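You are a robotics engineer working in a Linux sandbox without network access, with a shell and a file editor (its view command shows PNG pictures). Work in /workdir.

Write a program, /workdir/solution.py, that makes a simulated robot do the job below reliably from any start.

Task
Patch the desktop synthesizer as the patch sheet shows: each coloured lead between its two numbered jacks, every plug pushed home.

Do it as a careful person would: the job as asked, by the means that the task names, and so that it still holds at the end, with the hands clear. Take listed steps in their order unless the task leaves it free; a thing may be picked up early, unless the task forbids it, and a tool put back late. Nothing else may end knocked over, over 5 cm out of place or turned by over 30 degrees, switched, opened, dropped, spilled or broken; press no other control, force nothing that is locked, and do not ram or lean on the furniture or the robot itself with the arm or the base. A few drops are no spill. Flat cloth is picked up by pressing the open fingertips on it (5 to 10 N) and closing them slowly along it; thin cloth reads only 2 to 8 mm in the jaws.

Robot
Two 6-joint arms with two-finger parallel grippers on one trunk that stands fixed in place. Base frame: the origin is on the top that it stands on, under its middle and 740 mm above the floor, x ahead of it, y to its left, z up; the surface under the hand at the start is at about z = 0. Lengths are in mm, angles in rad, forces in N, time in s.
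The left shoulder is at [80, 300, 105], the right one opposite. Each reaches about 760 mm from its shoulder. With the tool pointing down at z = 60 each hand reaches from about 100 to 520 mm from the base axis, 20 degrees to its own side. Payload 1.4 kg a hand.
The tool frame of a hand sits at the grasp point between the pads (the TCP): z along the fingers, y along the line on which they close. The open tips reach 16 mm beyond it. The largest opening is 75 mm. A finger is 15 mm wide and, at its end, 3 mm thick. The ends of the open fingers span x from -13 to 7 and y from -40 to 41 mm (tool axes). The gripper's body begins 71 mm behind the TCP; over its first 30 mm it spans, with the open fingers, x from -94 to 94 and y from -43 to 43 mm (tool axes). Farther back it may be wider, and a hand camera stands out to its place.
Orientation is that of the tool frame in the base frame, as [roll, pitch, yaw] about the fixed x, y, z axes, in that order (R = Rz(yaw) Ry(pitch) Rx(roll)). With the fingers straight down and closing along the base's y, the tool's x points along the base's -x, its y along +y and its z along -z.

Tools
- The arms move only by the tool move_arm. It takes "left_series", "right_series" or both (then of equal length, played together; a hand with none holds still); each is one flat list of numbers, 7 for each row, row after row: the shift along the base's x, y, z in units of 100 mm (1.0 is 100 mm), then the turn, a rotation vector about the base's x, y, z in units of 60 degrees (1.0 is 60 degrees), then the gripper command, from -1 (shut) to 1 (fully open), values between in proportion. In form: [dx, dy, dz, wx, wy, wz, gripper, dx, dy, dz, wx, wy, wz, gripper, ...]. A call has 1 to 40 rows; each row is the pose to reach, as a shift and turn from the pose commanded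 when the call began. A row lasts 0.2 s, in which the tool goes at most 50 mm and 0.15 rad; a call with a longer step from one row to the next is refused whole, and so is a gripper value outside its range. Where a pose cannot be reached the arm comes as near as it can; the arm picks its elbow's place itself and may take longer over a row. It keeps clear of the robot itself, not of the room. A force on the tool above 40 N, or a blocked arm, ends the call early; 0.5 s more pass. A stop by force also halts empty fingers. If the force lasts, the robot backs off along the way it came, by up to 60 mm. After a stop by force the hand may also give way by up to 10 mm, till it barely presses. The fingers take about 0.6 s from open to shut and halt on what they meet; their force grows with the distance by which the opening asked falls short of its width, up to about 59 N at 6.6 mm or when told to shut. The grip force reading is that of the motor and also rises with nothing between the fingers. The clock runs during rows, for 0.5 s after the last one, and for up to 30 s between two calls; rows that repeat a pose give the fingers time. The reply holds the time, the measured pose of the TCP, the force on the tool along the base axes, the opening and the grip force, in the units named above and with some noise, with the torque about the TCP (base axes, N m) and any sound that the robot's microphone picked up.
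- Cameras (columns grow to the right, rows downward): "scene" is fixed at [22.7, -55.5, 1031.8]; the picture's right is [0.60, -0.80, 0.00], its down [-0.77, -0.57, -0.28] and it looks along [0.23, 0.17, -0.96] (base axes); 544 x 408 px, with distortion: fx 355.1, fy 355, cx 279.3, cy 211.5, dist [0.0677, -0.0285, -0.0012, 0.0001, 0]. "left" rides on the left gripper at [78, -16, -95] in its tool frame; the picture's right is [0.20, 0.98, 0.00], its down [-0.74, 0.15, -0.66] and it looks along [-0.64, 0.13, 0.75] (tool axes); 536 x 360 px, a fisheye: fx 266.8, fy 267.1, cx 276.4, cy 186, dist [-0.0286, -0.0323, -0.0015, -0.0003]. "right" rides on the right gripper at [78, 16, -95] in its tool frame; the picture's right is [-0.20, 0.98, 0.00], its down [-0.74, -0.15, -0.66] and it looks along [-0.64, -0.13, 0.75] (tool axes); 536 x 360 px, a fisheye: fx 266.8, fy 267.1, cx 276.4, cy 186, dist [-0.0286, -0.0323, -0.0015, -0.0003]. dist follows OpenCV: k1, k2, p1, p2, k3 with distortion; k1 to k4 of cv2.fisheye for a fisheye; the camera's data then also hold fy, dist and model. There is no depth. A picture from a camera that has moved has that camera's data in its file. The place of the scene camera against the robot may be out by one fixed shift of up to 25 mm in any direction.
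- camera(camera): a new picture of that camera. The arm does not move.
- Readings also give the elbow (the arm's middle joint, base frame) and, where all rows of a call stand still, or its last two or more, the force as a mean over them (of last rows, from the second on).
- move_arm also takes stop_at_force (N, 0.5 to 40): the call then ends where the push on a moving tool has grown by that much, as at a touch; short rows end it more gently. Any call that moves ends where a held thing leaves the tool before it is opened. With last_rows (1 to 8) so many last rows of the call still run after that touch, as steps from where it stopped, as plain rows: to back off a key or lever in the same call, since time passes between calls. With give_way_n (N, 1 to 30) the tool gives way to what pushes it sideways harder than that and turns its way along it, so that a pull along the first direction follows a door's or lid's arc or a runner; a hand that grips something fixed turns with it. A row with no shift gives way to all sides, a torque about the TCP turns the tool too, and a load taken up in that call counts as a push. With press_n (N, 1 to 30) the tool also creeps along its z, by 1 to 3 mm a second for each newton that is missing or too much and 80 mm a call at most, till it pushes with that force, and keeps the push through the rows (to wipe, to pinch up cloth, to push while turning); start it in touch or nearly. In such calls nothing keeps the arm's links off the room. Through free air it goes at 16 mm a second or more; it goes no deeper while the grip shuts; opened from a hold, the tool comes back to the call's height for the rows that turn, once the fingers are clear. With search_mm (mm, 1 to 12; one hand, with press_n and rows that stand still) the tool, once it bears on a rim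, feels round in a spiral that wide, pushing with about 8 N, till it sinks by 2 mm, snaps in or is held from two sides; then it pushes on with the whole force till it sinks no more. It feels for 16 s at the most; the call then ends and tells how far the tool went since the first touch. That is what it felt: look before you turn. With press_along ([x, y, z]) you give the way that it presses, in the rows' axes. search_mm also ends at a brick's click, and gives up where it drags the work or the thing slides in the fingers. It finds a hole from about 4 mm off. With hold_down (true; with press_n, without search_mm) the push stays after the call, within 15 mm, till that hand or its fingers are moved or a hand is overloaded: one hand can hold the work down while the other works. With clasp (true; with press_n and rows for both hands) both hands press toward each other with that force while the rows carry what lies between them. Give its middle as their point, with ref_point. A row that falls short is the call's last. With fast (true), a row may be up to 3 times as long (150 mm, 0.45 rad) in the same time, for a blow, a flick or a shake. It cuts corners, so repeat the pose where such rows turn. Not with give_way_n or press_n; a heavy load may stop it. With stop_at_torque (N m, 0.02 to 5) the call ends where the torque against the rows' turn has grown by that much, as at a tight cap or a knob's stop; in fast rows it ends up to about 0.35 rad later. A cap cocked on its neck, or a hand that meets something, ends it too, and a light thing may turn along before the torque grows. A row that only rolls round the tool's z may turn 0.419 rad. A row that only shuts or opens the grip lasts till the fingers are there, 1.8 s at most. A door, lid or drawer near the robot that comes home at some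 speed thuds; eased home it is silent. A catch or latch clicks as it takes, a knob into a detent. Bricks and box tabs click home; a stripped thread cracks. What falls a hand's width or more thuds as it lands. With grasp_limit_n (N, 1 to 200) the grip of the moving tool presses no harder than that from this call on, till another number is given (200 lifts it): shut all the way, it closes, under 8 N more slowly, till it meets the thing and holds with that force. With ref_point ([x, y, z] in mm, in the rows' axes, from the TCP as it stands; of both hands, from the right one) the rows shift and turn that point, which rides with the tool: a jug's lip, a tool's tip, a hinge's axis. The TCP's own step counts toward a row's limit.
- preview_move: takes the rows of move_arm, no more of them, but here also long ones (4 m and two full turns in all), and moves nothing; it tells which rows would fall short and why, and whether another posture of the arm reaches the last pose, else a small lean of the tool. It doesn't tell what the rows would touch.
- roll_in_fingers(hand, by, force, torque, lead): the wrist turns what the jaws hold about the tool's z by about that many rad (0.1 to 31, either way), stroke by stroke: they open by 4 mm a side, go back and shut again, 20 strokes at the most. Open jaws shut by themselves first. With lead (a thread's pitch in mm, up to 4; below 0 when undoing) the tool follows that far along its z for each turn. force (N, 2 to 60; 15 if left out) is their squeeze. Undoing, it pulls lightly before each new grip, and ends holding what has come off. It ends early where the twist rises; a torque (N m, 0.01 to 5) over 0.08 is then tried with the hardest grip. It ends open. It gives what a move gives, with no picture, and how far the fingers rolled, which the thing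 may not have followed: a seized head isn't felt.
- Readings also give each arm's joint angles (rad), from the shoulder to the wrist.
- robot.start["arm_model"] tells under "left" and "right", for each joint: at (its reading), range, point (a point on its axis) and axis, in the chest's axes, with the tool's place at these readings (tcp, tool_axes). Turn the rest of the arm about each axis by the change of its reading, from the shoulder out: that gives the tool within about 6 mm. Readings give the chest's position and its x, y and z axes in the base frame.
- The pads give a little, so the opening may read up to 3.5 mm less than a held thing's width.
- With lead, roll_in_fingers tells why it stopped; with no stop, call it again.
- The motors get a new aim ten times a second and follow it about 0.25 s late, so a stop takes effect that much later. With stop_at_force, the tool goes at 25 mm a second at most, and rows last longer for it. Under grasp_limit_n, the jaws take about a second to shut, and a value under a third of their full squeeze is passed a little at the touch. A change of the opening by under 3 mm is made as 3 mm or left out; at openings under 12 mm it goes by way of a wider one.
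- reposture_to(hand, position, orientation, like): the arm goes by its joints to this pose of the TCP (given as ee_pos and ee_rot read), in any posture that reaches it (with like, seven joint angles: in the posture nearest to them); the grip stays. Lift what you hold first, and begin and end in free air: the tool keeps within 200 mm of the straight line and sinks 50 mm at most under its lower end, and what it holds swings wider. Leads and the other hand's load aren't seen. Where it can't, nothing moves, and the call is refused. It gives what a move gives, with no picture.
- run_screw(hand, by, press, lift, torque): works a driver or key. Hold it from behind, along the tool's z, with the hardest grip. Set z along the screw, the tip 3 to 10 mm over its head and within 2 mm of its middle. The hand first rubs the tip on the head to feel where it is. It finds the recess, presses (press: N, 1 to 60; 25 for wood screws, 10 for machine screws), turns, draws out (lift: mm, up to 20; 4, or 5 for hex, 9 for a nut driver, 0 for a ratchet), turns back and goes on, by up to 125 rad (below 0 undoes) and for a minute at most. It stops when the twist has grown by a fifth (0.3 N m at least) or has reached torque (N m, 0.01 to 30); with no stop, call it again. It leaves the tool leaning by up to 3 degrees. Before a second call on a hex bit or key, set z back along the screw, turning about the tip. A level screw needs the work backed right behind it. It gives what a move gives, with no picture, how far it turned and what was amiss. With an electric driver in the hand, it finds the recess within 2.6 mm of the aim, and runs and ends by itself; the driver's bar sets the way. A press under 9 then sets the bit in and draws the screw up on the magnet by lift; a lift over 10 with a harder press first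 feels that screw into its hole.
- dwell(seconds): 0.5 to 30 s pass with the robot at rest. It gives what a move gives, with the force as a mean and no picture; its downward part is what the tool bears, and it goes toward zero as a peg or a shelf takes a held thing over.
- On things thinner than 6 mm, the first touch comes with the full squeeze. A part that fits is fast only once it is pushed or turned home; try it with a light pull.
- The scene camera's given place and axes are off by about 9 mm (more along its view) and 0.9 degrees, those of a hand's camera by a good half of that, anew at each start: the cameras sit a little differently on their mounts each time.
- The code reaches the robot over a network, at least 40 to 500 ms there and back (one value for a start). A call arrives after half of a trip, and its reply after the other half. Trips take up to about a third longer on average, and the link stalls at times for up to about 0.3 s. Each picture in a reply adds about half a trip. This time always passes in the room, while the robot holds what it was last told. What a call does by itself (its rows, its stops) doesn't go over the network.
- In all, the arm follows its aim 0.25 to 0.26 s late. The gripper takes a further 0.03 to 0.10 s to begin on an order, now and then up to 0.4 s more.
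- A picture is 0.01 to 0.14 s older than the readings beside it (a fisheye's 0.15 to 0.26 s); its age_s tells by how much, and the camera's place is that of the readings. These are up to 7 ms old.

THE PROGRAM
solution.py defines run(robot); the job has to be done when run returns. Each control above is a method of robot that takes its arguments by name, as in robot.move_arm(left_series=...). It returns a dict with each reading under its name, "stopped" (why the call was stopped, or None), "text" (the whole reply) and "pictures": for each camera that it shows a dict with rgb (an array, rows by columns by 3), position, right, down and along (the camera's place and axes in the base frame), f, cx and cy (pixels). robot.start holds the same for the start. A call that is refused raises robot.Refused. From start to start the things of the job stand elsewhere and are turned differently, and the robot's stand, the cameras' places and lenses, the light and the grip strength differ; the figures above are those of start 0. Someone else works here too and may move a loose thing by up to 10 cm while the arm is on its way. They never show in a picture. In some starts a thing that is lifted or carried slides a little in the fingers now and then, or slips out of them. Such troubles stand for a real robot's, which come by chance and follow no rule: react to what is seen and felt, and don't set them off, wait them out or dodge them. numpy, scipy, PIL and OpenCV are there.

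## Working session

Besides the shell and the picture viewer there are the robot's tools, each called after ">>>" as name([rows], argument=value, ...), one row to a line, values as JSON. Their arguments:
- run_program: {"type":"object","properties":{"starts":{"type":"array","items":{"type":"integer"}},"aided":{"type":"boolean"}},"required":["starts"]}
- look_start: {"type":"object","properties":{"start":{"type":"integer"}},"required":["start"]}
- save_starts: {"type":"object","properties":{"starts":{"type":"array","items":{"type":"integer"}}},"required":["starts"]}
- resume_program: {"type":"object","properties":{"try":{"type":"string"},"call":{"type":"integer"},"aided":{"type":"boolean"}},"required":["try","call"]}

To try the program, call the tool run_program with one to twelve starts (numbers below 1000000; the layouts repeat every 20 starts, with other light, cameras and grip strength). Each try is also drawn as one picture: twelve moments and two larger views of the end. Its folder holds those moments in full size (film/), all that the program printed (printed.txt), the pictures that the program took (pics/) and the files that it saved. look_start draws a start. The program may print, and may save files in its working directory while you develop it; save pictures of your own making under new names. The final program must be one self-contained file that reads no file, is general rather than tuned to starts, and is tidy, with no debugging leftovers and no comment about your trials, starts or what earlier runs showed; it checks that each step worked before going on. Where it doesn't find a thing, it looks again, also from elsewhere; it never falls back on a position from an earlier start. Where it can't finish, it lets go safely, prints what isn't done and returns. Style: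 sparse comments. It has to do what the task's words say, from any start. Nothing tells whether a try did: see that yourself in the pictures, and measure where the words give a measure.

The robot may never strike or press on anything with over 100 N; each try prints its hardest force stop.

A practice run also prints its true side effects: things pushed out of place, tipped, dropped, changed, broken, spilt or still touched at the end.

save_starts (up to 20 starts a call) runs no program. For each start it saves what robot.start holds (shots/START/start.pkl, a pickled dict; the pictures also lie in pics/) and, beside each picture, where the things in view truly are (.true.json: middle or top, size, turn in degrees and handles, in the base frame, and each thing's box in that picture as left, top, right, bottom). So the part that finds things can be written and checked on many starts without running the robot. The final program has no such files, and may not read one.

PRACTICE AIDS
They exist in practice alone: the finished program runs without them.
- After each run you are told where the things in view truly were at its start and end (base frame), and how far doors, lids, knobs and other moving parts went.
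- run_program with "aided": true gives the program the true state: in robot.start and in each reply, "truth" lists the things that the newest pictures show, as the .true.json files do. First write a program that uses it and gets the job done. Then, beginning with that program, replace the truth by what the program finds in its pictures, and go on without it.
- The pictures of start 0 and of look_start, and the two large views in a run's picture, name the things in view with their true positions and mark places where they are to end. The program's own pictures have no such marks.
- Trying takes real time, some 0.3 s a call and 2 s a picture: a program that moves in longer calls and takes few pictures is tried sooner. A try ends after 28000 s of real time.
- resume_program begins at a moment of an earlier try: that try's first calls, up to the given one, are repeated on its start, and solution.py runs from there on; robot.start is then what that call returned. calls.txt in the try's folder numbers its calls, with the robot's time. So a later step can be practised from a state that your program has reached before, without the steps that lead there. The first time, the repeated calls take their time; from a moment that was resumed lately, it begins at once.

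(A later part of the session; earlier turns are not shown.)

```bash
cd /workdir; cat p1_core.py
```

```text
"""Patch the synthesizer as its patch sheet shows.

Each plug is found with a hand camera and picked off the mat.  Its tip is steered into the mouth of its jack
by sight, the hand swings it upright there in a light grip and pushes it home.  Millimetres and radians.
"""
import copy

import cv2
import numpy as np
from scipy import ndimage
from scipy.optimize import least_squares
from scipy.spatial.transform import Rotation
import sys; sys.path.insert(0, '/workdir'); import dbg  #D

DEG = np.pi / 180
UP = np.array([0.0, 0.0, 1.0])

# The synthesizer, in a frame on its panel midway between the jacks.
PANEL_HEIGHT, MAT = 50.0, -42.0
JACKS = {1 + 8 * row + col: np.array([27 - 54 * row, 42.0 * (3.5 - col), 0.0]) for row in (0, 1) for col in range(8)}
FRONT, BACK, CHEEK = -66.0, 104.0, 188.0

# A plug, along its axis from the barrel's front face.
PIN, PIN_RADIUS, BARREL, BARREL_RADIUS = 29.5, 3.05, 32.0, 6.8
SUNK = 22.7  # a plug that stands less proud than this has its pin in the jack's bore
SEATED = 2.75  # and one that seems less proud than this is home

HUES = {'red': (-4, 13), 'orange': (23, 9), 'yellow': (55, 18), 'green': (139, 22), 'blue': (224, 22), 'purple': (270, 22)}

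PAD = np.array([-0.5, 0.0, 10.0])
FINGERTIPS = np.array([[4.0, -39.3, 16.0], [4.0, 39.3, 16.0]])
JOINTS = [0, 1, 3, 4, 5, 6]
JOINT_PLAY = np.array([0.3, 0.65, 0.55, 0.35, 0.45, 0.37]) * DEG
JOINT_STIFFNESS = np.array([80.0, 80.0, 80.0, 10.0, 10.0, 10.0]) * 1000


class Setback(Exception):
    """A step did not work out."""


class Missing(Setback):
    """What was looked for is nowhere to be seen."""


def turn(vector):
    return Rotation.from_rotvec(vector).as_matrix()


def turn_vector(matrix):
    return Rotation.from_matrix(matrix).as_rotvec()


def frame(rotation, origin):
    pose = np.eye(4)
    pose[:3, :3], pose[:3, 3] = rotation, origin
    return pose


def nudge(six):
    return frame(turn(six[3:6]), six[:3])


def shifted(pose, by):
    return frame(pose[:3, :3], pose[:3, 3] + by)


def into(pose, points):
    """Points given in the frame `pose`, in the frame that it stands in."""
    return np.asarray(points, float) @ pose[:3, :3].T + pose[:3, 3]


def out_of(pose, points):
    return (np.asarray(points, float) - pose[:3, 3]) @ pose[:3, :3]


def unit(vectors):
    return vectors / np.maximum(np.linalg.norm(vectors, axis=-1, keepdims=True), 1e-9)


def heading(vector):
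    return np.arctan2(vector[1], vector[0])


def level(yaw):
    return np.array([np.cos(yaw), np.sin(yaw), 0.0])


def pointing(yaw, tilt):
    """Fingers down, then swung by `tilt` towards the heading `yaw`; the camera trails behind."""
    return turn([0, 0, yaw]) @ turn([0, -tilt, 0]) @ np.diag([-1.0, 1.0, -1.0])


class Chain:
    """Kinematics of one arm."""

    def __init__(self, start, side):
        model, chest = start['arm_model'][side], np.array(start['chest position'])
        self.at = np.array(model['at'])[JOINTS]
        self.low, self.high = np.array(model['range'])[JOINTS].T
        self.points = np.array(model['point'])[JOINTS] + chest
        self.axes = unit(np.array(model['axis'])[JOINTS])
        self.tool = frame(turn(turn_vector(np.array(model['tool_axes']).T)), np.array(model['tcp']) + chest)

    def _links(self, q):
        pose, points, axes = np.eye(4), [], []
        for point, axis, rotation in zip(self.points, self.axes, turn(self.axes * (q - self.at)[:, None])):
            points.append(into(pose, point))
            axes.append(pose[:3, :3] @ axis)
            pose = pose @ frame(rotation, point - rotation @ point)
        return pose @ self.tool, np.array(points), np.array(axes)

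    def pose(self, q):
        return self._links(q)[0]

    def jacobian(self, q, point):
        _, points, axes = self._links(q)
        return np.vstack([np.cross(axes, point - points).T, axes.T])

    def solve(self, goal, q):
        """Joint angles for a pose, and by how much they miss it."""
        weight = np.array([1, 1, 1, 200, 200, 200])
        for _ in range(40):
            pose, points, axes = self._links(q)
            error = weight * np.r_[goal[:3, 3] - pose[:3, 3], turn_vector(goal[:3, :3] @ pose[:3, :3].T)]
            if np.linalg.norm(error) < 0.03:
                break
            jac = weight[:, None] * np.vstack([np.cross(axes, pose[:3, 3] - points).T, axes.T])
            step = np.linalg.solve(jac.T @ jac + 30 * np.eye(6), jac.T @ error)
            q = np.clip(q + step * min(1, 0.5 / np.abs(step).max()), self.low, self.high)
        return q, np.linalg.norm(error)


class Arm:
    """Moves one arm in calibrated coordinates and makes up for the play that friction gives its joints."""

    def __init__(self, robot, side, readings):
        self.robot, self.side, self.readings = robot, side, readings
        self.outward = 1 if side == 'left' else -1
        self.chain = Chain(robot.start, side)
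        self.offsets, self.mount, self.given_mount = np.zeros(6), None, None
        self.panel, self.white = None, np.ones(3)
        self.sag, self.play, self.strain = np.zeros(6), JOINT_PLAY.copy(), np.zeros(6)
        self.aim, self.aim_known = self.q, False
        self.opening, self.snapped = 75.0, False

    @property
    def q(self):
        return np.array(self.readings[self.side + '_joint angles'])[JOINTS]

    @property
    def pose(self):
        return self.pose_at(self.q)

    @property
    def width(self):
        return self.readings[self.side + '_grip_width']

    @property
    def force(self):
        return np.array(self.readings[self.side + '_contact_force'])

    @property
    def snagged(self):
        """Whether something holds the hand back, in free air."""
        return self.force[2] < -6.5 or np.linalg.norm(self.force) > 11

    def pose_at(self, q):
        return self.chain.pose(q + self.offsets)

    def bearing(self, point):
        return heading(point - self.chain.points[0])

    def seed(self, goal):
        return np.r_[self.bearing(goal[:3, 3]), 0.4, 1.4, 1.2, 1.57, 0]

    def solve(self, goal, margin=2.5 * DEG):
        """Joint readings that put the tool at `goal`, or None."""
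        q, miss = self.chain.solve(goal, self.seed(goal))
        q = q - self.offsets
        inside = np.all(q > self.chain.low + margin) and np.all(q < self.chain.high - margin)
        return q if miss < 0.5 and inside else None

    def nearest(self, goal, seed):
        q, miss = self.chain.solve(goal, seed + self.offsets)
        if miss > 25:
            raise Setback('out of reach')
        q = q - self.offsets
        return np.clip(q, self.chain.low + 0.5 * DEG, self.chain.high - 0.5 * DEG)

    def _rows(self, aims):
        base, rows = self.chain.pose(self.aim), []
        for aim in aims:
            pose = self.chain.pose(aim)
            rows += [*(pose[:3, 3] - base[:3, 3]) / 100, *turn_vector(pose[:3, :3] @ base[:3, :3].T) / (60 * DEG),
                     self.opening / 37.5 - 1]
        return {self.side + '_series': [float(value) for value in rows]}

    def _steps(self, start, end, length, angle):
        """Joint angles from `start` to `end`, in steps no longer than given."""
        count = 1
        while True:
            path = np.linspace(start, end, count + 1)
            poses = np.array([self.chain.pose(q) for q in path])
            moves = np.linalg.norm(np.diff(poses[:, :3, 3], axis=0), axis=1)
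            turns = Rotation.from_matrix(poses[1:, :3, :3] @ poses[:-1, :3, :3].transpose(0, 2, 1)).magnitude()
            excess = max(moves.max() / length, turns.max() / angle)
            if excess <= 1:
                return list(path[1:])
            count = max(count + 1, int(count * excess))

    def command(self, aims, **options):
        """Send joint aims as they are.  Returns whether the arm took all of them."""
        rows = []
        for aim in aims:
            aim = np.clip(aim, self.chain.low + 0.1 * DEG, self.chain.high - 0.1 * DEG)
            rows += self._steps(rows[-1] if rows else self.aim, aim, 47, 0.145)
        for first in range(0, len(rows), 40):
            part = rows[first:first + 40]
            reply = self.robot.move_arm(**self._rows(part), **options)
            self.readings.update(reply)
            self.aim = part[-1]
            self.snapped |= 'snap' in reply['text']
            dbg.move(self, reply)  #D
            if reply['stopped'] or 'out of reach' in reply['text']:
                self.aim, self.aim_known = self.q, False
                return False
        return True

    def anchor(self):
        """Make the commanded pose known again by commanding the present one outright."""
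        pose = self.chain.pose(self.q)
        aim = self.q
        try:
            reply = self.robot.reposture_to(hand=self.side, position=pose[:3, 3].tolist(),
                                            orientation=Rotation.from_matrix(pose[:3, :3]).as_euler('xyz').tolist(),
                                            like=self.readings[self.side + '_joint angles'])
        except self.robot.Refused as why:
            dbg.log('anchor refused', why)  #D
            return
        self.readings.update(reply)
        self.aim, self.aim_known = aim, True
        dbg.move(self, reply)  #D

    def windup(self, q, point, force):
        """How far the aims of the soft joints must lie beyond `q` to exert `force` at `point`."""
        return force @ self.chain.jacobian(q + self.offsets, point)[:3] / JOINT_STIFFNESS

    def reaches(self, *goals, push=0.0, margin=2.5 * DEG):
        """Whether the tool can take these poses clear of the robot, and push down in the last one."""
        aims = [self.solve(goal, margin) for goal in goals]
        if any(aim is None for aim in aims):
            return False
        aims.append(aims[-1] + self.windup(aims[-1], goals[-1][:3, 3], -push * UP))
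        text = self.robot.preview_move(**self._rows(aims))['text']
        if 'short' in text: dbg.log('   preview', text)  #D
        return "robot's body" not in text

    def follow(self, path, free=True, hold=1, loads=None):
        """Take the joints along `path`; each aim leads by the joint's play in the way that it turns.

        `loads` gives for each step a point and the force that the soft joints are wound up to exert there.
        """
        start = last = self.q
        way, aims = np.zeros(6), []
        for index, q in enumerate(path):
            moving = np.abs(q - last) > 0.06 * DEG
            way = np.where(moving, np.sign(q - last), way)
            last = np.where(moving, q, last)
            aims.append(q + self.sag + self.strain + way * self.play)
            if loads is not None:
                aims[-1] += self.windup(q, *loads[index])
        done = self.command(aims + aims[-1:] * hold)
        if done and free and self.aim_known:
            moved = (way != 0) & (np.abs(self.q - start) > 0.2 * DEG)
            surprise = np.clip(path[-1] - self.q, -0.6 * DEG, 0.6 * DEG) * moved
            self.sag += 0.25 * surprise
            self.play = np.clip(self.play + 0.08 * way * surprise, 0.6 * JOINT_PLAY, 1.6 * JOINT_PLAY)
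        return done

    def route(self, goals, pace=35.0, straight=False):
        """A joint path through the poses `goals` that starts and ends gently."""
        path = [self.q]
        for goal in goals:
            if straight:
                start = self.pose_at(path[-1])
                shift, swing = goal[:3, 3] - start[:3, 3], turn_vector(goal[:3, :3] @ start[:3, :3].T)
                count = int(max(np.linalg.norm(shift) / 15, np.linalg.norm(swing) / 0.1)) + 1
                for part in np.linspace(0, 1, count + 1)[1:]:
                    pose = frame(turn(part * swing) @ start[:3, :3], start[:3, 3] + part * shift)
                    path.append(self.nearest(pose, path[-1]))
            else:
                path += self._steps(path[-1], self.nearest(goal, self.seed(goal)), 15, 0.1)
        poses = np.array([self.pose_at(q) for q in path])
        if poses[:, 2, 3].min() < min(pose[2, 3] for pose in [poses[0], *goals]) - 20:
            raise Setback('the way there dips too low')
        moves = np.linalg.norm(np.diff(poses[:, :3, 3], axis=0), axis=1) / pace
        turns = Rotation.from_matrix(poses[1:, :3, :3] @ poses[:-1, :3, :3].transpose(0, 2, 1)).magnitude() / 0.125
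        clock = np.r_[0, np.cumsum(np.maximum(moves, turns) + 1e-6)]
        speeds = np.ones(int(clock[-1] + 1.9) + 1)
        speeds[0], speeds[-2:] = 0.5, speeds[-2:] * [0.6, 0.25]
        times = clock[-1] * np.cumsum(speeds) / speeds.sum()
        return list(np.array([np.interp(times, clock, joint) for joint in np.array(path).T]).T)

    def move(self, *goals, pace=35.0, straight=False, free=True):
        self.strain[:] = 0
        if free and not self.aim_known:
            self.anchor()
        return self.follow(self.route(goals, pace, straight), free)

    def go(self, *goals, **options):
        if not self.move(*goals, **options):
            raise Setback('the arm was stopped on its way')

    def raised(self, pose, by):
        """`pose` lifted, with the fingers swung forward as far as the wrist needs for that."""
        across = np.cross(level(self.bearing(pose[:3, 3])), UP)
        for lean in np.arange(0, 60, 5) * DEG:
            goal = frame(turn(lean * across) @ pose[:3, :3], pose[:3, 3] + by * UP)
            if self.solve(goal) is not None:
                return goal
        return pose

    def rise(self, height):
        """Straight up, if the tool is lower than this."""
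        if self.pose[2, 3] < height:
            self.move(self.raised(self.pose, height - self.pose[2, 3]), straight=True, pace=25, free=False)

    def relax(self):
        self.command([self.q + self.sag] * 2)

    def grip(self, opening, rows=3, **options):
        self.opening = opening
        self.command([self.aim] * rows, **options)

    def look(self, tag=''):
        reply = self.robot.camera(camera=self.side)
        picture = reply['pictures'][self.side]
        self.snapped |= 'snap' in reply.get('text', '')
        if self.mount is None:
            axes = np.array([picture['right'], picture['down'], picture['along']]).T
            self.mount = np.linalg.inv(self.chain.pose(self.q)) @ frame(turn(turn_vector(axes)), picture['position'])
            self.given_mount = self.mount
        view = View(picture, self.q, self.pose @ self.mount, self.white)
        dbg.picture(self, view, picture, tag, reply)  #D
        return view
```

```bash
cd /workdir; cat p3_job.py | head -c 29000
```

```text
def aimed(point, yaw, tilt, distance):
    """The tool pointing at `point` from `distance` away."""
    rotation = pointing(yaw, tilt)
    return frame(rotation, point - distance * rotation[:, 2])


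def placed(rotation, part, point):
    """The tool turned by `rotation`, with its point `part` at `point`."""
    return frame(rotation, point - rotation @ part)


def slanted(angle, reach, grip=PAD):
    """A plug in the fingers at this angle to them, with its barrel's face this far from the point `grip`."""
    axis = np.array([np.sin(angle), 0, np.cos(angle)])
    return Plug(grip + reach * axis, axis)


def upright(panel, yaw, tilt):
    """Like `pointing`, but reckoned from the panel's normal as the camera sees it."""
    return turn(np.cross(UP, panel[:3, 2])) @ pointing(yaw, tilt)


def facing(pose):
    """The heading of a hand whose fingers point more or less down."""
    return heading(pose[:3, 1]) - 90 * DEG


def hand_shell(arm, opening):
    """Points on the outside of the fingers and of the camera, in the tool's frame."""
    points = [[78 + x, y - 16 * arm.outward, z] for x in (-15, 0, 15) for y in (-15, 0, 15) for z in (-92, -125)]
    for up in np.arange(0, 91, 6):
        thickness = min(35, max(3 + 0.2 * up, 0.5 * up - 4.5))
        for x in np.arange(7, -min(94, 8 + 0.95 * up) - 1, -7.5):
            points += [[x, side * (opening / 2 + thickness), 16 - up] for side in (-1, 1)]
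    return np.array(points)


def over_panel(points):
    """Whether points in the panel's frame lie within its outline."""
    return (points[..., 0] > FRONT) & (points[..., 0] < BACK) & (np.abs(points[..., 1]) < CHEEK)


class Load:
    """A plug in the fingers, in the tool's frame."""

    def __init__(self, arm, colour, guess):
        self.arm, self.colour, self.guess, self.plug = arm, colour, guess, guess
        self.views, self.distance = [], None

    @property
    def slant(self):
        return np.arctan2(self.plug.axis[0], self.plug.axis[2])

    @property
    def reach(self):
        return (self.plug.front - PAD) @ self.plug.axis

    @property
    def grip(self):
        return self.plug.at(-self.reach)

    @property
    def ball(self):
        """The middle of the pin's round end.  A touch tells its distance from the camera better than sight."""
        ball, eye = self.plug.at(PIN - PIN_RADIUS), self.arm.mount[:3, 3]
        return ball if self.distance is None else eye + self.distance * unit(ball - eye)

    def touched(self, distance):
        """Take the tip's distance from the camera, as a touch has told it."""
        self.distance = distance
        axis = unit(self.ball - self.grip)
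        self.guess = self.plug = Plug(self.ball - (PIN - PIN_RADIUS) * axis, axis)
        dbg.log('   touched slant', float(self.slant / DEG), 'reach', float(self.reach))  #D
        if not (-10 * DEG < self.slant < 86 * DEG and 4 < self.reach < 36):
            raise Setback('the plug sits badly in the fingers')

    def see(self, view):
        """Refine the plug's pose, or find it anew if it has moved in the fingers.  Returns how well it shows."""
        if not 10 < self.arm.width < 16:
            raise Setback('the plug slipped out')
        view, across = view.placed(self.arm.mount), np.array([0, 1.0, 0])

        def trust(plug, doubt):
            return plug_scores([view], plug.front[None], plug.axis[None], self.colour, HELD, 1.5, doubt)[1][0]

        if trust(self.plug, 0) > 0.6 * trust(self.plug, 1):
            self.views = self.views[-2:] + [view]
            self.plug = fit_plug(self.views, self.guess, across, np.array([3, 1, 1.2, 1.2, 1.2]), self.colour, HELD)
        if trust(self.plug, 1) < 0.75:
            guesses = [self.plug] + [slanted(angle * DEG, 19) for angle in (20, 50, 80, 110)]
            fits = [fit_plug([view], guess, across, np.array([5, 1.2, 3, 9, 2]), self.colour, HELD) for guess in guesses]
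            best = max(fits, key=lambda plug: plug.score + 0.08 * (plug is fits[0]))
            dbg.log('   moved?', float(trust(self.plug, 1)), [round(float(plug.score), 2) for plug in fits])  #D
            if best.score > max(trust(self.plug, 0.9) + 0.2, 0.7):
                self.guess, self.plug, self.views, self.distance = best, best, [view], None
        dbg.log('   held', 'slant', float(self.slant / DEG), 'side', float(self.plug.axis[1] / DEG), 'reach', float(self.reach), 'grip', self.grip, 'clear', float(trust(self.plug, 0)), 'trust', float(trust(self.plug, 1)))  #D
        return trust(self.plug, 0.9)


class Patcher:
    OPENING, LIGHT_GRIP = 26.0, 2.5

    def __init__(self, robot):
        self.robot, readings = robot, dict(robot.start)
        self.arms = [Arm(robot, side, readings) for side in ('left', 'right')]
        self.panel = Panel()
        self.patch, self.home = None, set()
        self.busy, self.load, self.spots, self.phantoms = None, None, {}, []

    # Getting to know the desk

    def overview(self, arm):
        """A view in which the panel is found beyond doubt, and what `Panel.search` made of it."""
        for x, y in ((275, 90), (275, 180), (250, 0), (330, 60), (220, 120), (330, 200)):
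            point = np.array([x, arm.outward * y, PANEL_HEIGHT])
            arm.move(aimed(point, -arm.outward * 20 * DEG, (25 if self.home else 15) * DEG, 150 if self.home else 135))
            view = arm.look('find')
            result = self.panel.search(view)
            if result:
                rings = result[1][result[1] < len(JACKS)]
                if len(rings) >= 10 and {0, 7} <= set(rings % 8) or self.panel.numbers_agree(view, result[0]) >= 4:
                    return view, result
        raise Setback('the synthesizer is not in sight')

    def survey(self, arm):
        """Calibrate an arm on the panel.  Returns whether enough views agreed."""
        arm.opening, side = 75, arm.outward
        view, result = self.overview(arm)
        views, results, mount = [view], [result], arm.given_mount
        guess = frame(turn([0, 0, heading(result[0][:3, 0])]), np.r_[result[0][:2, 3], PANEL_HEIGHT])

        def fit(tips=None):
            sightings = [(self.panel.places(found), pixels) for _, found, pixels in results]
            return calibrate(arm, views, sightings, guess, mount, tips)

        fit()
        for y, yaw, tilt, distance in ((70, 0, 10, 90), (120, -40, 5, 80), (80, -65, 25, 90), (20, -30, 38, 90),
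                                       (120, 25, 20, 80), (140, -10, -8, 50)):
            goal = aimed(into(arm.panel, [0, side * y, 0]), side * yaw * DEG, tilt * DEG, distance)
            if arm.solve(goal) is not None and arm.move(goal):
                view = arm.look('cal')
                result = self.panel.search(view, arm.panel)
                if result:
                    views.append(view)
                    results.append(result)
                    fit()
        tips = fingertip_pixels(views, mount)
        dbg.mark(views[-1], tips if tips is not None else np.zeros((0, 2)), (255, 0, 255), pix=True)  #D
        if fit(tips) > 1.0 or len(views) < 4:
            return False
        arm.white = arm.white * paper_tint(views, arm.panel)
        if len(self.panel.marks) == len(JACKS):
            tracked = [(view, self.panel.track(view, arm.panel)) for view in views]
            self.panel.learn(*zip(*[(view, result[0]) for view, result in tracked if result]))
        return True

    def read_patch(self, arm):
        for yaw, tilt, distance in ((-20, 62, 170), (-35, 68, 140), (-8, 55, 190), (-25, 72, 110)):
            goal = aimed(into(arm.panel, [BACK + 150, 0, 110]), arm.outward * yaw * DEG, tilt * DEG, distance)
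            if self.patch is None and arm.solve(goal) is not None and arm.move(goal):
                self.patch = read_sheet(arm.look('sheet'), arm.panel)
        dbg.log('patch', self.patch)  #D

    def locate(self, arm, view, least=4):
        """The panel's pose in this view, or None; the arm's own idea of it follows."""
        result = self.panel.track(view, arm.panel, least=least)
        if result:
            self.adopt(arm, result)
        return result and result[0]

    def adopt(self, arm, result):
        pose, middle = result[0], self.panel.places(result[1]).mean(0)
        arm.panel = placed(turn([0, 0, heading(pose[:3, 0])]), middle, into(pose, middle))

    def relocate(self, arm):
        arm.rise(170)
        self.adopt(arm, self.overview(arm)[1])

    def sight(self, arm, panel, tag):
        """A new view from close to the last one, and the panel's pose as far as this view corrects it."""
        view = arm.look(tag)
        result = self.panel.track(view, panel, slack=0.6, least=1)
        return view, result[0] if result else panel

    def overlook(self, arm, x, y):
        """A pose from which the camera looks down on this place, given in the panel's frame."""
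        point = into(arm.panel, [x, y, MAT + BARREL_RADIUS])
        distances = (135, 145, 150, 150) if abs(y) > CHEEK + 50 else (175, 175, 190, 200)
        for tilt, distance in zip((3, 12, 25, 38), distances):
            for share in (0, 0.6, 1):
                goal = aimed(point, share * arm.bearing(point), tilt * DEG, distance)
                if arm.solve(goal) is not None:
                    return goal
        return None

    def park(self, arm):
        arm.opening = self.OPENING
        goal = self.overlook(arm, -45, arm.outward * 300)
        if goal is not None:
            self.travel(arm, goal)

    def before_panel(self, arm, y, height):
        """A list with a pose in front of the panel, where no leads stand; empty if the arm cannot take it."""
        for x in (FRONT - 30, FRONT - 10, FRONT + 10):
            point = into(arm.panel, [x, y, 80])
            pose = arm.raised(frame(pointing(0.3 * arm.bearing(point), 10 * DEG), point), height - 80)
            if arm.reaches(pose):
                return [pose]
        return []

    def travel(self, arm, goal):
        """With the empty hand to `goal`; to and from the panel by way of its front corner, above the cords."""
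        here, there = out_of(arm.panel, [arm.pose[:3, 3], goal[:3, 3]])[:, 1]
        crossing = self.home and (abs(here) < CHEEK) != (abs(there) < CHEEK)
        return arm.move(*self.before_panel(arm, arm.outward * (CHEEK + 25), 170) if crossing else [], goal)

    def sort_leads(self):
        """Pairs of an arm and a colour that lies on its side.

        Leads for the back row come first, since the cords of front plugs arch over it; then those that lie nearest.
        """
        found = {}
        for arm in self.arms:
            view = arm.look('mat')
            for colour in self.patch:
                plugs = [plug for plug in self.loose_plugs(arm, view, colour) if plug.middle[2] < PANEL_HEIGHT - 10][:2]
                if plugs:
                    distance = np.mean([abs(out_of(arm.panel, plug.middle)[1]) for plug in plugs])
                    found.setdefault(colour, []).append((sum(plug.score for plug in plugs), distance, arm.side, arm))
        leads = []
        for colour, jacks in self.patch.items():
            nearer = self.arms[int(sum(JACKS[jack][1] for jack in jacks) < 0)]
            _, distance, _, arm = max(found.get(colour, [(0, np.inf, '', nearer)]))
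            leads.append((-sum(JACKS[jack][0] > 0 for jack in jacks), distance, colour, arm))
        dbg.log('leads', [(int(min(d, 999)), c, a.side) for _, d, c, a in sorted(leads)])  #D
        return [(arm, colour) for *_, colour, arm in sorted(leads)]

    def room(self, arm, points, plug_height=45):
        """How far these points keep from the synthesizer, its knobs and the plugs that stand in it."""
        boxes = [([FRONT, -CHEEK, -80], [BACK, CHEEK, 0]), ([58, -160, 0], [80, 160, 18])]
        boxes += [(JACKS[jack] - [7, 7, 0], JACKS[jack] + [7, 7, plug_height]) for jack in self.panel.filled]
        low, high = np.array(boxes, float).transpose(1, 0, 2)
        local = out_of(arm.panel, points)[:, None]
        beyond = np.maximum(low - local, local - high)
        return np.min(np.linalg.norm(np.maximum(beyond, 0), axis=-1) + np.minimum(beyond.max(-1), 0))

    # Finding and picking up a plug

    def anchors(self, colour, but=None):
        """The jacks in which this lead already stands."""
        return [jack for jack in self.patch[colour] if jack in self.panel.filled and jack != but]

    def ground(self, arm, points):
        """Height of the mats beside the synthesizer, or of the desk before it."""
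        return np.where(np.abs(out_of(arm.panel, points)[..., 1]) > CHEEK, PANEL_HEIGHT + MAT, 0)

    def loose_plugs(self, arm, view, colour):
        def floor(points):
            raised = view.eye + (points - view.eye) * (view.eye[2] - PANEL_HEIGHT - 7) / (view.eye[2] - points[..., 2:])
            grazing = np.linalg.norm((points - view.eye)[..., :2], axis=-1) > 1.5 * (view.eye[2] - points[..., 2])
            useless = grazing | (out_of(arm.panel, points)[..., 0] > BACK + 100)
            return np.where(useless, np.nan, np.where(over_panel(out_of(arm.panel, raised)), PANEL_HEIGHT, self.ground(arm, points)))

        known = [into(arm.panel, JACKS[jack] + BARREL / 2 * UP) for jack in self.panel.filled] + self.phantoms
        plugs = []
        for plug in spot_plugs(view, colour, floor):
            on_panel = over_panel(out_of(arm.panel, plug.middle))
            taken = any(np.linalg.norm(np.cross(place - view.eye, unit(plug.middle - view.eye))) < 11 for place in known)
            if plug.score > 0.45: dbg.log('   plug', colour, out_of(arm.panel, plug.middle), int(heading(-plug.axis) / DEG), int(-plug.axis[2] / DEG), float(plug.score), 'taken' * taken)  #D
            if plug.score > (0.86 if on_panel else 0.7) and not taken:
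                plugs.append((on_panel, plug))
        return [plug for _, plug in sorted(plugs, key=lambda pair: pair[0])]

    def find(self, arm, colour, jack):
        """A loose plug and the eye that saw it.

        Of two, a back jack gets the one on the shorter strand, towards which the loop will lean; a front jack gets
        the one nearer the synthesizer, so that the strands do not cross.
        """
        arm.opening = self.OPENING
        places = [(-45, 300), (-30, 400), (-70, 200), (-30, 90), (60, 300), (-90, -20), (-20, -110)]
        for index, (x, y) in enumerate(places):
            goal = self.overlook(arm, x, arm.outward * y)
            if goal is None or not self.travel(arm, goal):
                continue
            view = arm.look('seek')
            if self.locate(arm, view) is None and index == 0:
                self.relocate(arm)
                self.park(arm)
                view = arm.look('seek')
            plugs = self.loose_plugs(arm, view, colour)[:2 - len(self.anchors(colour))]
            if plugs:
                alike = [plug for plug in plugs
                         if abs(plug.middle[2] - plugs[0].middle[2]) < 20 and plug.score > plugs[0].score - 0.25]
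                x, y, _ = out_of(arm.panel, [plug.middle for plug in alike]).T
                return view.eye, alike[np.argmax(x) if JACKS[jack][0] > 0 and dbg.VARIANT == 0 else np.argmin(abs(y))]
        raise Missing('its plug was not found')

    def grasp_pose(self, arm, plug, back):
        """A pose that takes the plug at a handy slant and keeps clear of the synthesizer, and the way out of it."""
        yaw, dip, shell = heading(-plug.axis), -np.arcsin(plug.axis[2]), hand_shell(arm, self.OPENING)
        options = []
        for tilt in np.arange(-25, 31, 4) * DEG:
            slant = (tilt - dip) / DEG + 90
            for roll in np.arange(-36, 37, 4):
                rolled = turn(roll * DEG * plug.axis)
                pose = placed(rolled @ pointing(yaw, tilt), PAD, plug.at(-back))
                squeeze = max(0, 6 - self.room(arm, into(pose, shell)))
                cost = ((slant - 60) / 14) ** 2 + (max(0, slant - 74) / 6) ** 2 + (roll / 13) ** 2 + (squeeze / 2) ** 2
                options.append((cost, pose, rolled @ UP, slant, roll, squeeze))
        for _, pose, out, *info in sorted(options, key=lambda option: option[0])[:120]:
            if arm.reaches(shifted(pose, 38 * out), pose):
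                dbg.log('   grasp', np.array(info))  #D
                return pose, out
        raise Setback('its plug lies out of reach')

    def refind(self, arm, colour, plug, floor):
        """A closer look at a plug that was seen before.  Returns the view and the plug."""
        view = arm.look('near')
        seen = fit_plug([view], plug, np.cross(UP, plug.axis), np.array([4, 4, 5, 5, 5]), colour, floor=floor)
        if seen.score < 0.75:
            others = self.loose_plugs(arm, view, colour)
            others = [other for other in others if np.linalg.norm(other.middle - plug.middle) < 45]
            seen = max([seen] + others, key=lambda other: other.score)
        return view, seen

    def approach(self, arm, colour, eye, plug, back):
        """Come close above a plug, with a look from aside on the way to see how it dips.  Returns its pose."""
        place = out_of(arm.panel, plug.middle)
        floor = PANEL_HEIGHT if over_panel(place) and place[2] > 0 else self.ground(arm, plug.middle)
        grasp, out = self.grasp_pose(arm, plug, back)
        near, sightings = shifted(grasp, 38 * out), [(eye, plug)]
        aside = unit(np.cross(UP, plug.axis))
        aside *= np.sign(aside @ arm.panel[:3, 1] * place[1] * (CHEEK + 130 - abs(place[1])))
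        beside = arm.raised(shifted(near, 75 * aside), 22)
        if abs(unit(eye - plug.middle) @ aside) < 0.4 and arm.solve(beside) is not None and arm.move(beside):
            view, seen = self.refind(arm, colour, plug, floor)
            if seen.score > 0.75:
                sightings, plug = [(view.eye, seen)], seen
        arm.go(near)
        view, seen = self.refind(arm, colour, plug, floor)
        if seen.score < 0.55:
            self.phantoms.append(plug.middle)
            raise Setback('its plug is not where it seemed')
        axis = common_axis([pair for pair in sightings if pair[1].axis @ seen.axis > 0.8] + [(view.eye, seen)])
        dbg.log('   near', seen.middle, int(heading(-axis) / DEG), int(-axis[2] / DEG), float(seen.score), int(-seen.axis[2] / DEG))  #D
        axis = unit(axis * [1, 1, axis[2] < -0.11])
        self.locate(arm, view)
        return Plug(rested(view.eye, seen.middle[None], axis[None], floor)[0] + BARREL / 2 * axis, axis)

    def pick(self, arm, colour, jack, back):
        """Take a plug `back` from its barrel's face."""
        eye, plug = self.find(arm, colour, jack)
        dbg.log('PICK', colour, jack, out_of(arm.panel, plug.middle), int(heading(-plug.axis) / DEG), int(-plug.axis[2] / DEG))  #D
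        plug = self.spots[colour] = self.approach(arm, colour, eye, plug, back)
        flat = plug.axis[2] == 0
        grasp, out = self.grasp_pose(arm, plug, back)
        arm.go(shifted(grasp, 18 * out), straight=True, pace=15)
        arm.move(shifted(grasp, (-9 if flat else -5) * out), straight=True, pace=8, free=False)
        arm.grip(0, rows=4, grasp_limit_n=200)
        dbg.log('   shut', arm.pose[:3, 3] - grasp[:3, 3], arm.width)  #D
        if not 10 < arm.width < 15.5:
            raise Setback('the grasp missed')
        held = plug.moved(np.linalg.inv(arm.pose))
        grip = PAD - UP * (0 if flat else np.clip(PAD[2] - held.at(-back)[2], 0, 8))
        slant = np.arctan2(held.axis[0], held.axis[2])
        self.load = Load(arm, colour, slanted(slant, (held.front - grip) @ held.axis, grip))
        arm.go(arm.raised(shifted(arm.pose, 15 * out), 25), straight=True, pace=25, free=False)
        if self.load.see(arm.look('held')) < 0.4:
            raise Setback('the fingers hold something else')

    def resting_pose(self, arm, load):
        """The hand with its plug lying beside the synthesizer, the cord running straight out behind; or None."""
        anchors = self.anchors(load.colour)
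        x, y, _ = out_of(arm.panel, self.spots[load.colour].middle)
        x, y, yaw = np.clip(x, -60, 25), arm.outward * max(arm.outward * y, CHEEK + 75), 0.0
        if anchors:
            y = arm.outward * max(arm.outward * JACKS[anchors[0]][1] + 190, CHEEK + 75)
            x, yaw = -55, heading(JACKS[anchors[0]] + [110, 0, 0] - [-55, y, 0])
        tilt = np.clip(load.slant - 85 * DEG, -28 * DEG, 15 * DEG)
        for share in (1, 0.6, 0):
            rotation = pointing(heading(arm.panel[:3, 0]) + share * yaw, tilt)
            lowest = min((rotation @ load.ball)[2] - PIN_RADIUS, (rotation @ load.grip)[2] - BARREL_RADIUS)
            rest = frame(rotation, into(arm.panel, [x, y, MAT - lowest]))
            if arm.solve(rest) is not None and arm.solve(shifted(rest, 30 * UP)) is not None:
                return rest
        return None

    def let_go(self, arm):
        """Put a held plug back beside the synthesizer, and lift the open hand clear."""
        load, self.load = self.load, None
        try:
            rest = self.resting_pose(arm, load) if load is not None and 10 < arm.width < 16 else None
            if rest is not None:
                arm.rise(160)
                arm.go(arm.raised(rest, 120), shifted(rest, 30 * UP), pace=25)
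                arm.move(rest, straight=True, pace=10, free=False)
        finally:
            arm.grip(self.OPENING, grasp_limit_n=200)
            arm.rise(150)

    # Plugging in

    def stance(self, arm, jack, ball, slant):
        """A heading for the hand at this jack, its tilt when the tip lands and its tilt when the plug stands upright.

        The hand heads a little outward and stays well tilted, so that the cord need not wrap round a finger.
        """
        hole, shell = into(arm.panel, JACKS[jack]), hand_shell(arm, 20)
        sight_line = np.linspace(arm.mount[:3, 3], ball, 16)[:-2]
        options = []
        for yaw in np.arange(-80, 81, 8) * DEG:
            for last in np.minimum(np.array([15, 22, 29, 36]), max(slant / DEG - 8, 8)) * DEG:
                push = placed(pointing(yaw, last), PAD, hole + 18 * UP)
                for first in np.clip(slant - np.array([28, 34, 22]) * DEG, last, 44 * DEG):
                    landing = placed(pointing(yaw, first), ball, hole)
                    room = min(self.room(arm, into(pose, shell)) for pose in (landing, push))
                    sight = self.room(arm, into(landing, sight_line), 80)
                    cost = ((yaw - arm.outward * 16 * DEG) / (25 * DEG)) ** 2 + (max(0, 6 - room) / 2) ** 2
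                    cost += (max(0, 7 - sight) / 6) ** 2 + abs(slant - 28 * DEG - first) / (12 * DEG)
                    cost += abs(last - 29 * DEG) / (8 * DEG)
                    options.append((cost, yaw, first, last, landing, push))
        for _, yaw, first, last, landing, push in sorted(options, key=lambda option: option[0]):
            poses = shifted(landing, 25 * UP), shifted(landing, -5 * UP), shifted(push, 35 * UP), shifted(push, -6 * UP)
            if arm.reaches(*poses, push=22, margin=5 * DEG):
                dbg.log('stance', np.degrees([yaw, first, last]), float(_))  #D
                return yaw, first, last
        raise Setback('the jack is out of reach')

    def touchdown(self, arm, q, ball, panel):
        """How far the shoulder must turn to bring the tip to the panel, where it lands, and the shoulder's lever."""
        drop = 0.0
        for _ in range(3):
            there = q + drop * np.eye(6)[1]
            point = into(arm.pose_at(there), ball)
            lever = -arm.chain.jacobian(there + arm.offsets, point)[:3, 1] @ panel[:3, 2]
            drop += (out_of(panel, point)[2] - PIN_RADIUS) / lever
        return drop, out_of(panel, into(arm.pose_at(q + drop * np.eye(6)[1]), ball)), lever

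    def lower(self, arm, ball, panel, beyond):
        """Lower the shoulder as far as would take the tip `beyond` the panel.  Returns its turn for one millimetre."""
        drop, _, lever = self.touchdown(arm, arm.q, ball, panel)
        shoulder = np.eye(6)[1] / lever
        arm.follow(list(arm.q + np.outer(np.linspace(0.3, 1, 4) * (drop * lever + beyond), shoulder)), free=False)
        return shoulder

    def line_up(self, arm, ball, panel, target):
        """Trim the wrist till lowering the shoulder alone would land the tip on the target."""
        trims = np.eye(6)[3:5] * 0.01
        for _ in range(7):
            landing = self.touchdown(arm, arm.q, ball, panel)[1]
            miss = (target - landing)[:2]
            if np.linalg.norm(miss) < 0.6:
                break
            effects = np.array([(self.touchdown(arm, arm.q + trim, ball, panel)[1] - landing)[:2] for trim in trims])
            goal = arm.q + np.clip(np.linalg.solve(effects.T, miss), -10, 10) @ trims
            arm.follow([goal], hold=0, free=False)
            short = (goal - arm.q)[3:5]
            arm.strain[3:5] = np.clip(arm.strain[3:5] + 0.6 * short, -4 * DEG, 4 * DEG)
        dbg.log('   miss', miss, _, np.degrees(arm.strain[3:5]))  #D

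    def carry(self, arm, load, jack, goal, shell):
        """Bring the plug to `goal` from the front, so that its own cord and all others stay behind the hand."""
        here, lift = out_of(arm.panel, arm.pose[:3, 3])[1], 95 if self.home else 70
        way = [arm.raised(arm.pose, max(lift + 55 - arm.pose[2, 3], 10))]
        for other in self.anchors(load.colour, jack):
            for y in (arm.outward * (CHEEK + 25), JACKS[other][1]):
                if (y - here) * (y - JACKS[jack][1]) < 0:
                    way += self.before_panel(arm, y, 120)
        low = goal
        for gap in (15, 30, 42, 55) if self.home else ():
            pose = shifted(goal, -gap * level(facing(goal)))
            if self.room(arm, into(pose, shell), 60) < 5 or not arm.reaches(arm.raised(pose, lift), pose):
                break
            low = pose
        dbg.log('   carry', len(way), float(np.linalg.norm(low[:3, 3] - goal[:3, 3])))  #D
        arm.go(*way, arm.raised(low, lift), shifted(low, 5 * UP), goal)

    def present(self, arm, load, jack):
        """Carry the plug to the jack and look at it against the blank panel beside it.  Returns the panel's pose."""
        for _ in range(3):
            slant = load.slant
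            if not 10 * DEG < slant < 95 * DEG or load.reach < 8 or load.grip[2] > 15 or abs(load.grip[0]) > 8:
                break
            yaw, tilt, _ = self.stance(arm, jack, load.ball, slant)
            rotation, shell = pointing(yaw, tilt), np.vstack([hand_shell(arm, 14), load.plug.at(np.arange(-45, 30, 7))])
            sight, inward = unit(rotation @ (arm.mount[:3, 3] - load.ball)), -np.sign(JACKS[jack][1])
            poses = [placed(rotation, load.ball, into(arm.panel, JACKS[jack] + [0, side * 19, 0]) + 16 * sight / sight[2])
                     for side in (inward, -inward)]
            show = max(poses, key=lambda pose: min(self.room(arm, into(shifted(pose, -14 * UP), shell), 70), 8))
            self.carry(arm, load, jack, show, shell)
            view = arm.look('show')
            load.see(view)
            panel = self.locate(arm, view, least=2)
            if panel is None:
                self.relocate(arm)
            elif abs(load.slant - slant) < 15 * DEG:
                return panel
        raise Setback('the plug could not be brought to the jack')

    def gauge(self, arm, load, panel):
        """Touch the panel with the tip to learn just where in the hand it is.  Returns the panel's pose."""
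        for beyond in (13, 22):
            self.lower(arm, load.ball, panel, beyond)
            if out_of(panel, into(arm.pose, load.ball))[2] > PIN_RADIUS + 5 - beyond:
                break
        view, panel = self.sight(arm, panel, 'gauge')
        eye, ball = out_of(panel, [view.eye, into(arm.pose, load.ball)])
        dbg.log('   gauge', ball, beyond); dbg.mark(view, [into(arm.pose, load.ball)], (255, 0, 0))  #D
        load.touched((eye[2] - 2.6) / unit(eye - ball)[2])
        return panel

    def land(self, arm, load, jack, yaw, tilt, panel):
        """Set the pin's end into the jack's mouth.  Returns the panel's pose."""
        ahead, aside = level(yaw), level(yaw + 90 * DEG)
        target = 0.5 * ahead @ panel[:3, :3]
        for trial in range(5):
            hover = placed(pointing(yaw, tilt), load.ball, into(panel, JACKS[jack] + 10 * UP))
            height = out_of(panel, into(arm.pose, load.ball))[2]
            arm.go(shifted(arm.pose, (14 - height) * UP), shifted(hover, 5 * UP), hover, straight=True, pace=12, free=False)
            view, panel = self.sight(arm, panel, 'hover')
            load.see(view)
            self.line_up(arm, load.ball, panel, JACKS[jack] + target)
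            shoulder = self.lower(arm, load.ball, panel, 8)
            dbg.log('   touch', out_of(panel, into(arm.pose, load.ball)) - JACKS[jack], arm.force)  #D
            # Rubbing to and fro drops the tip from the rim into the mouth.
            rubs = [(0, 0)] + [(2.3, 0)] * 2 + [(-2.3, 0)] * 2 + [(2.3, 1)
```

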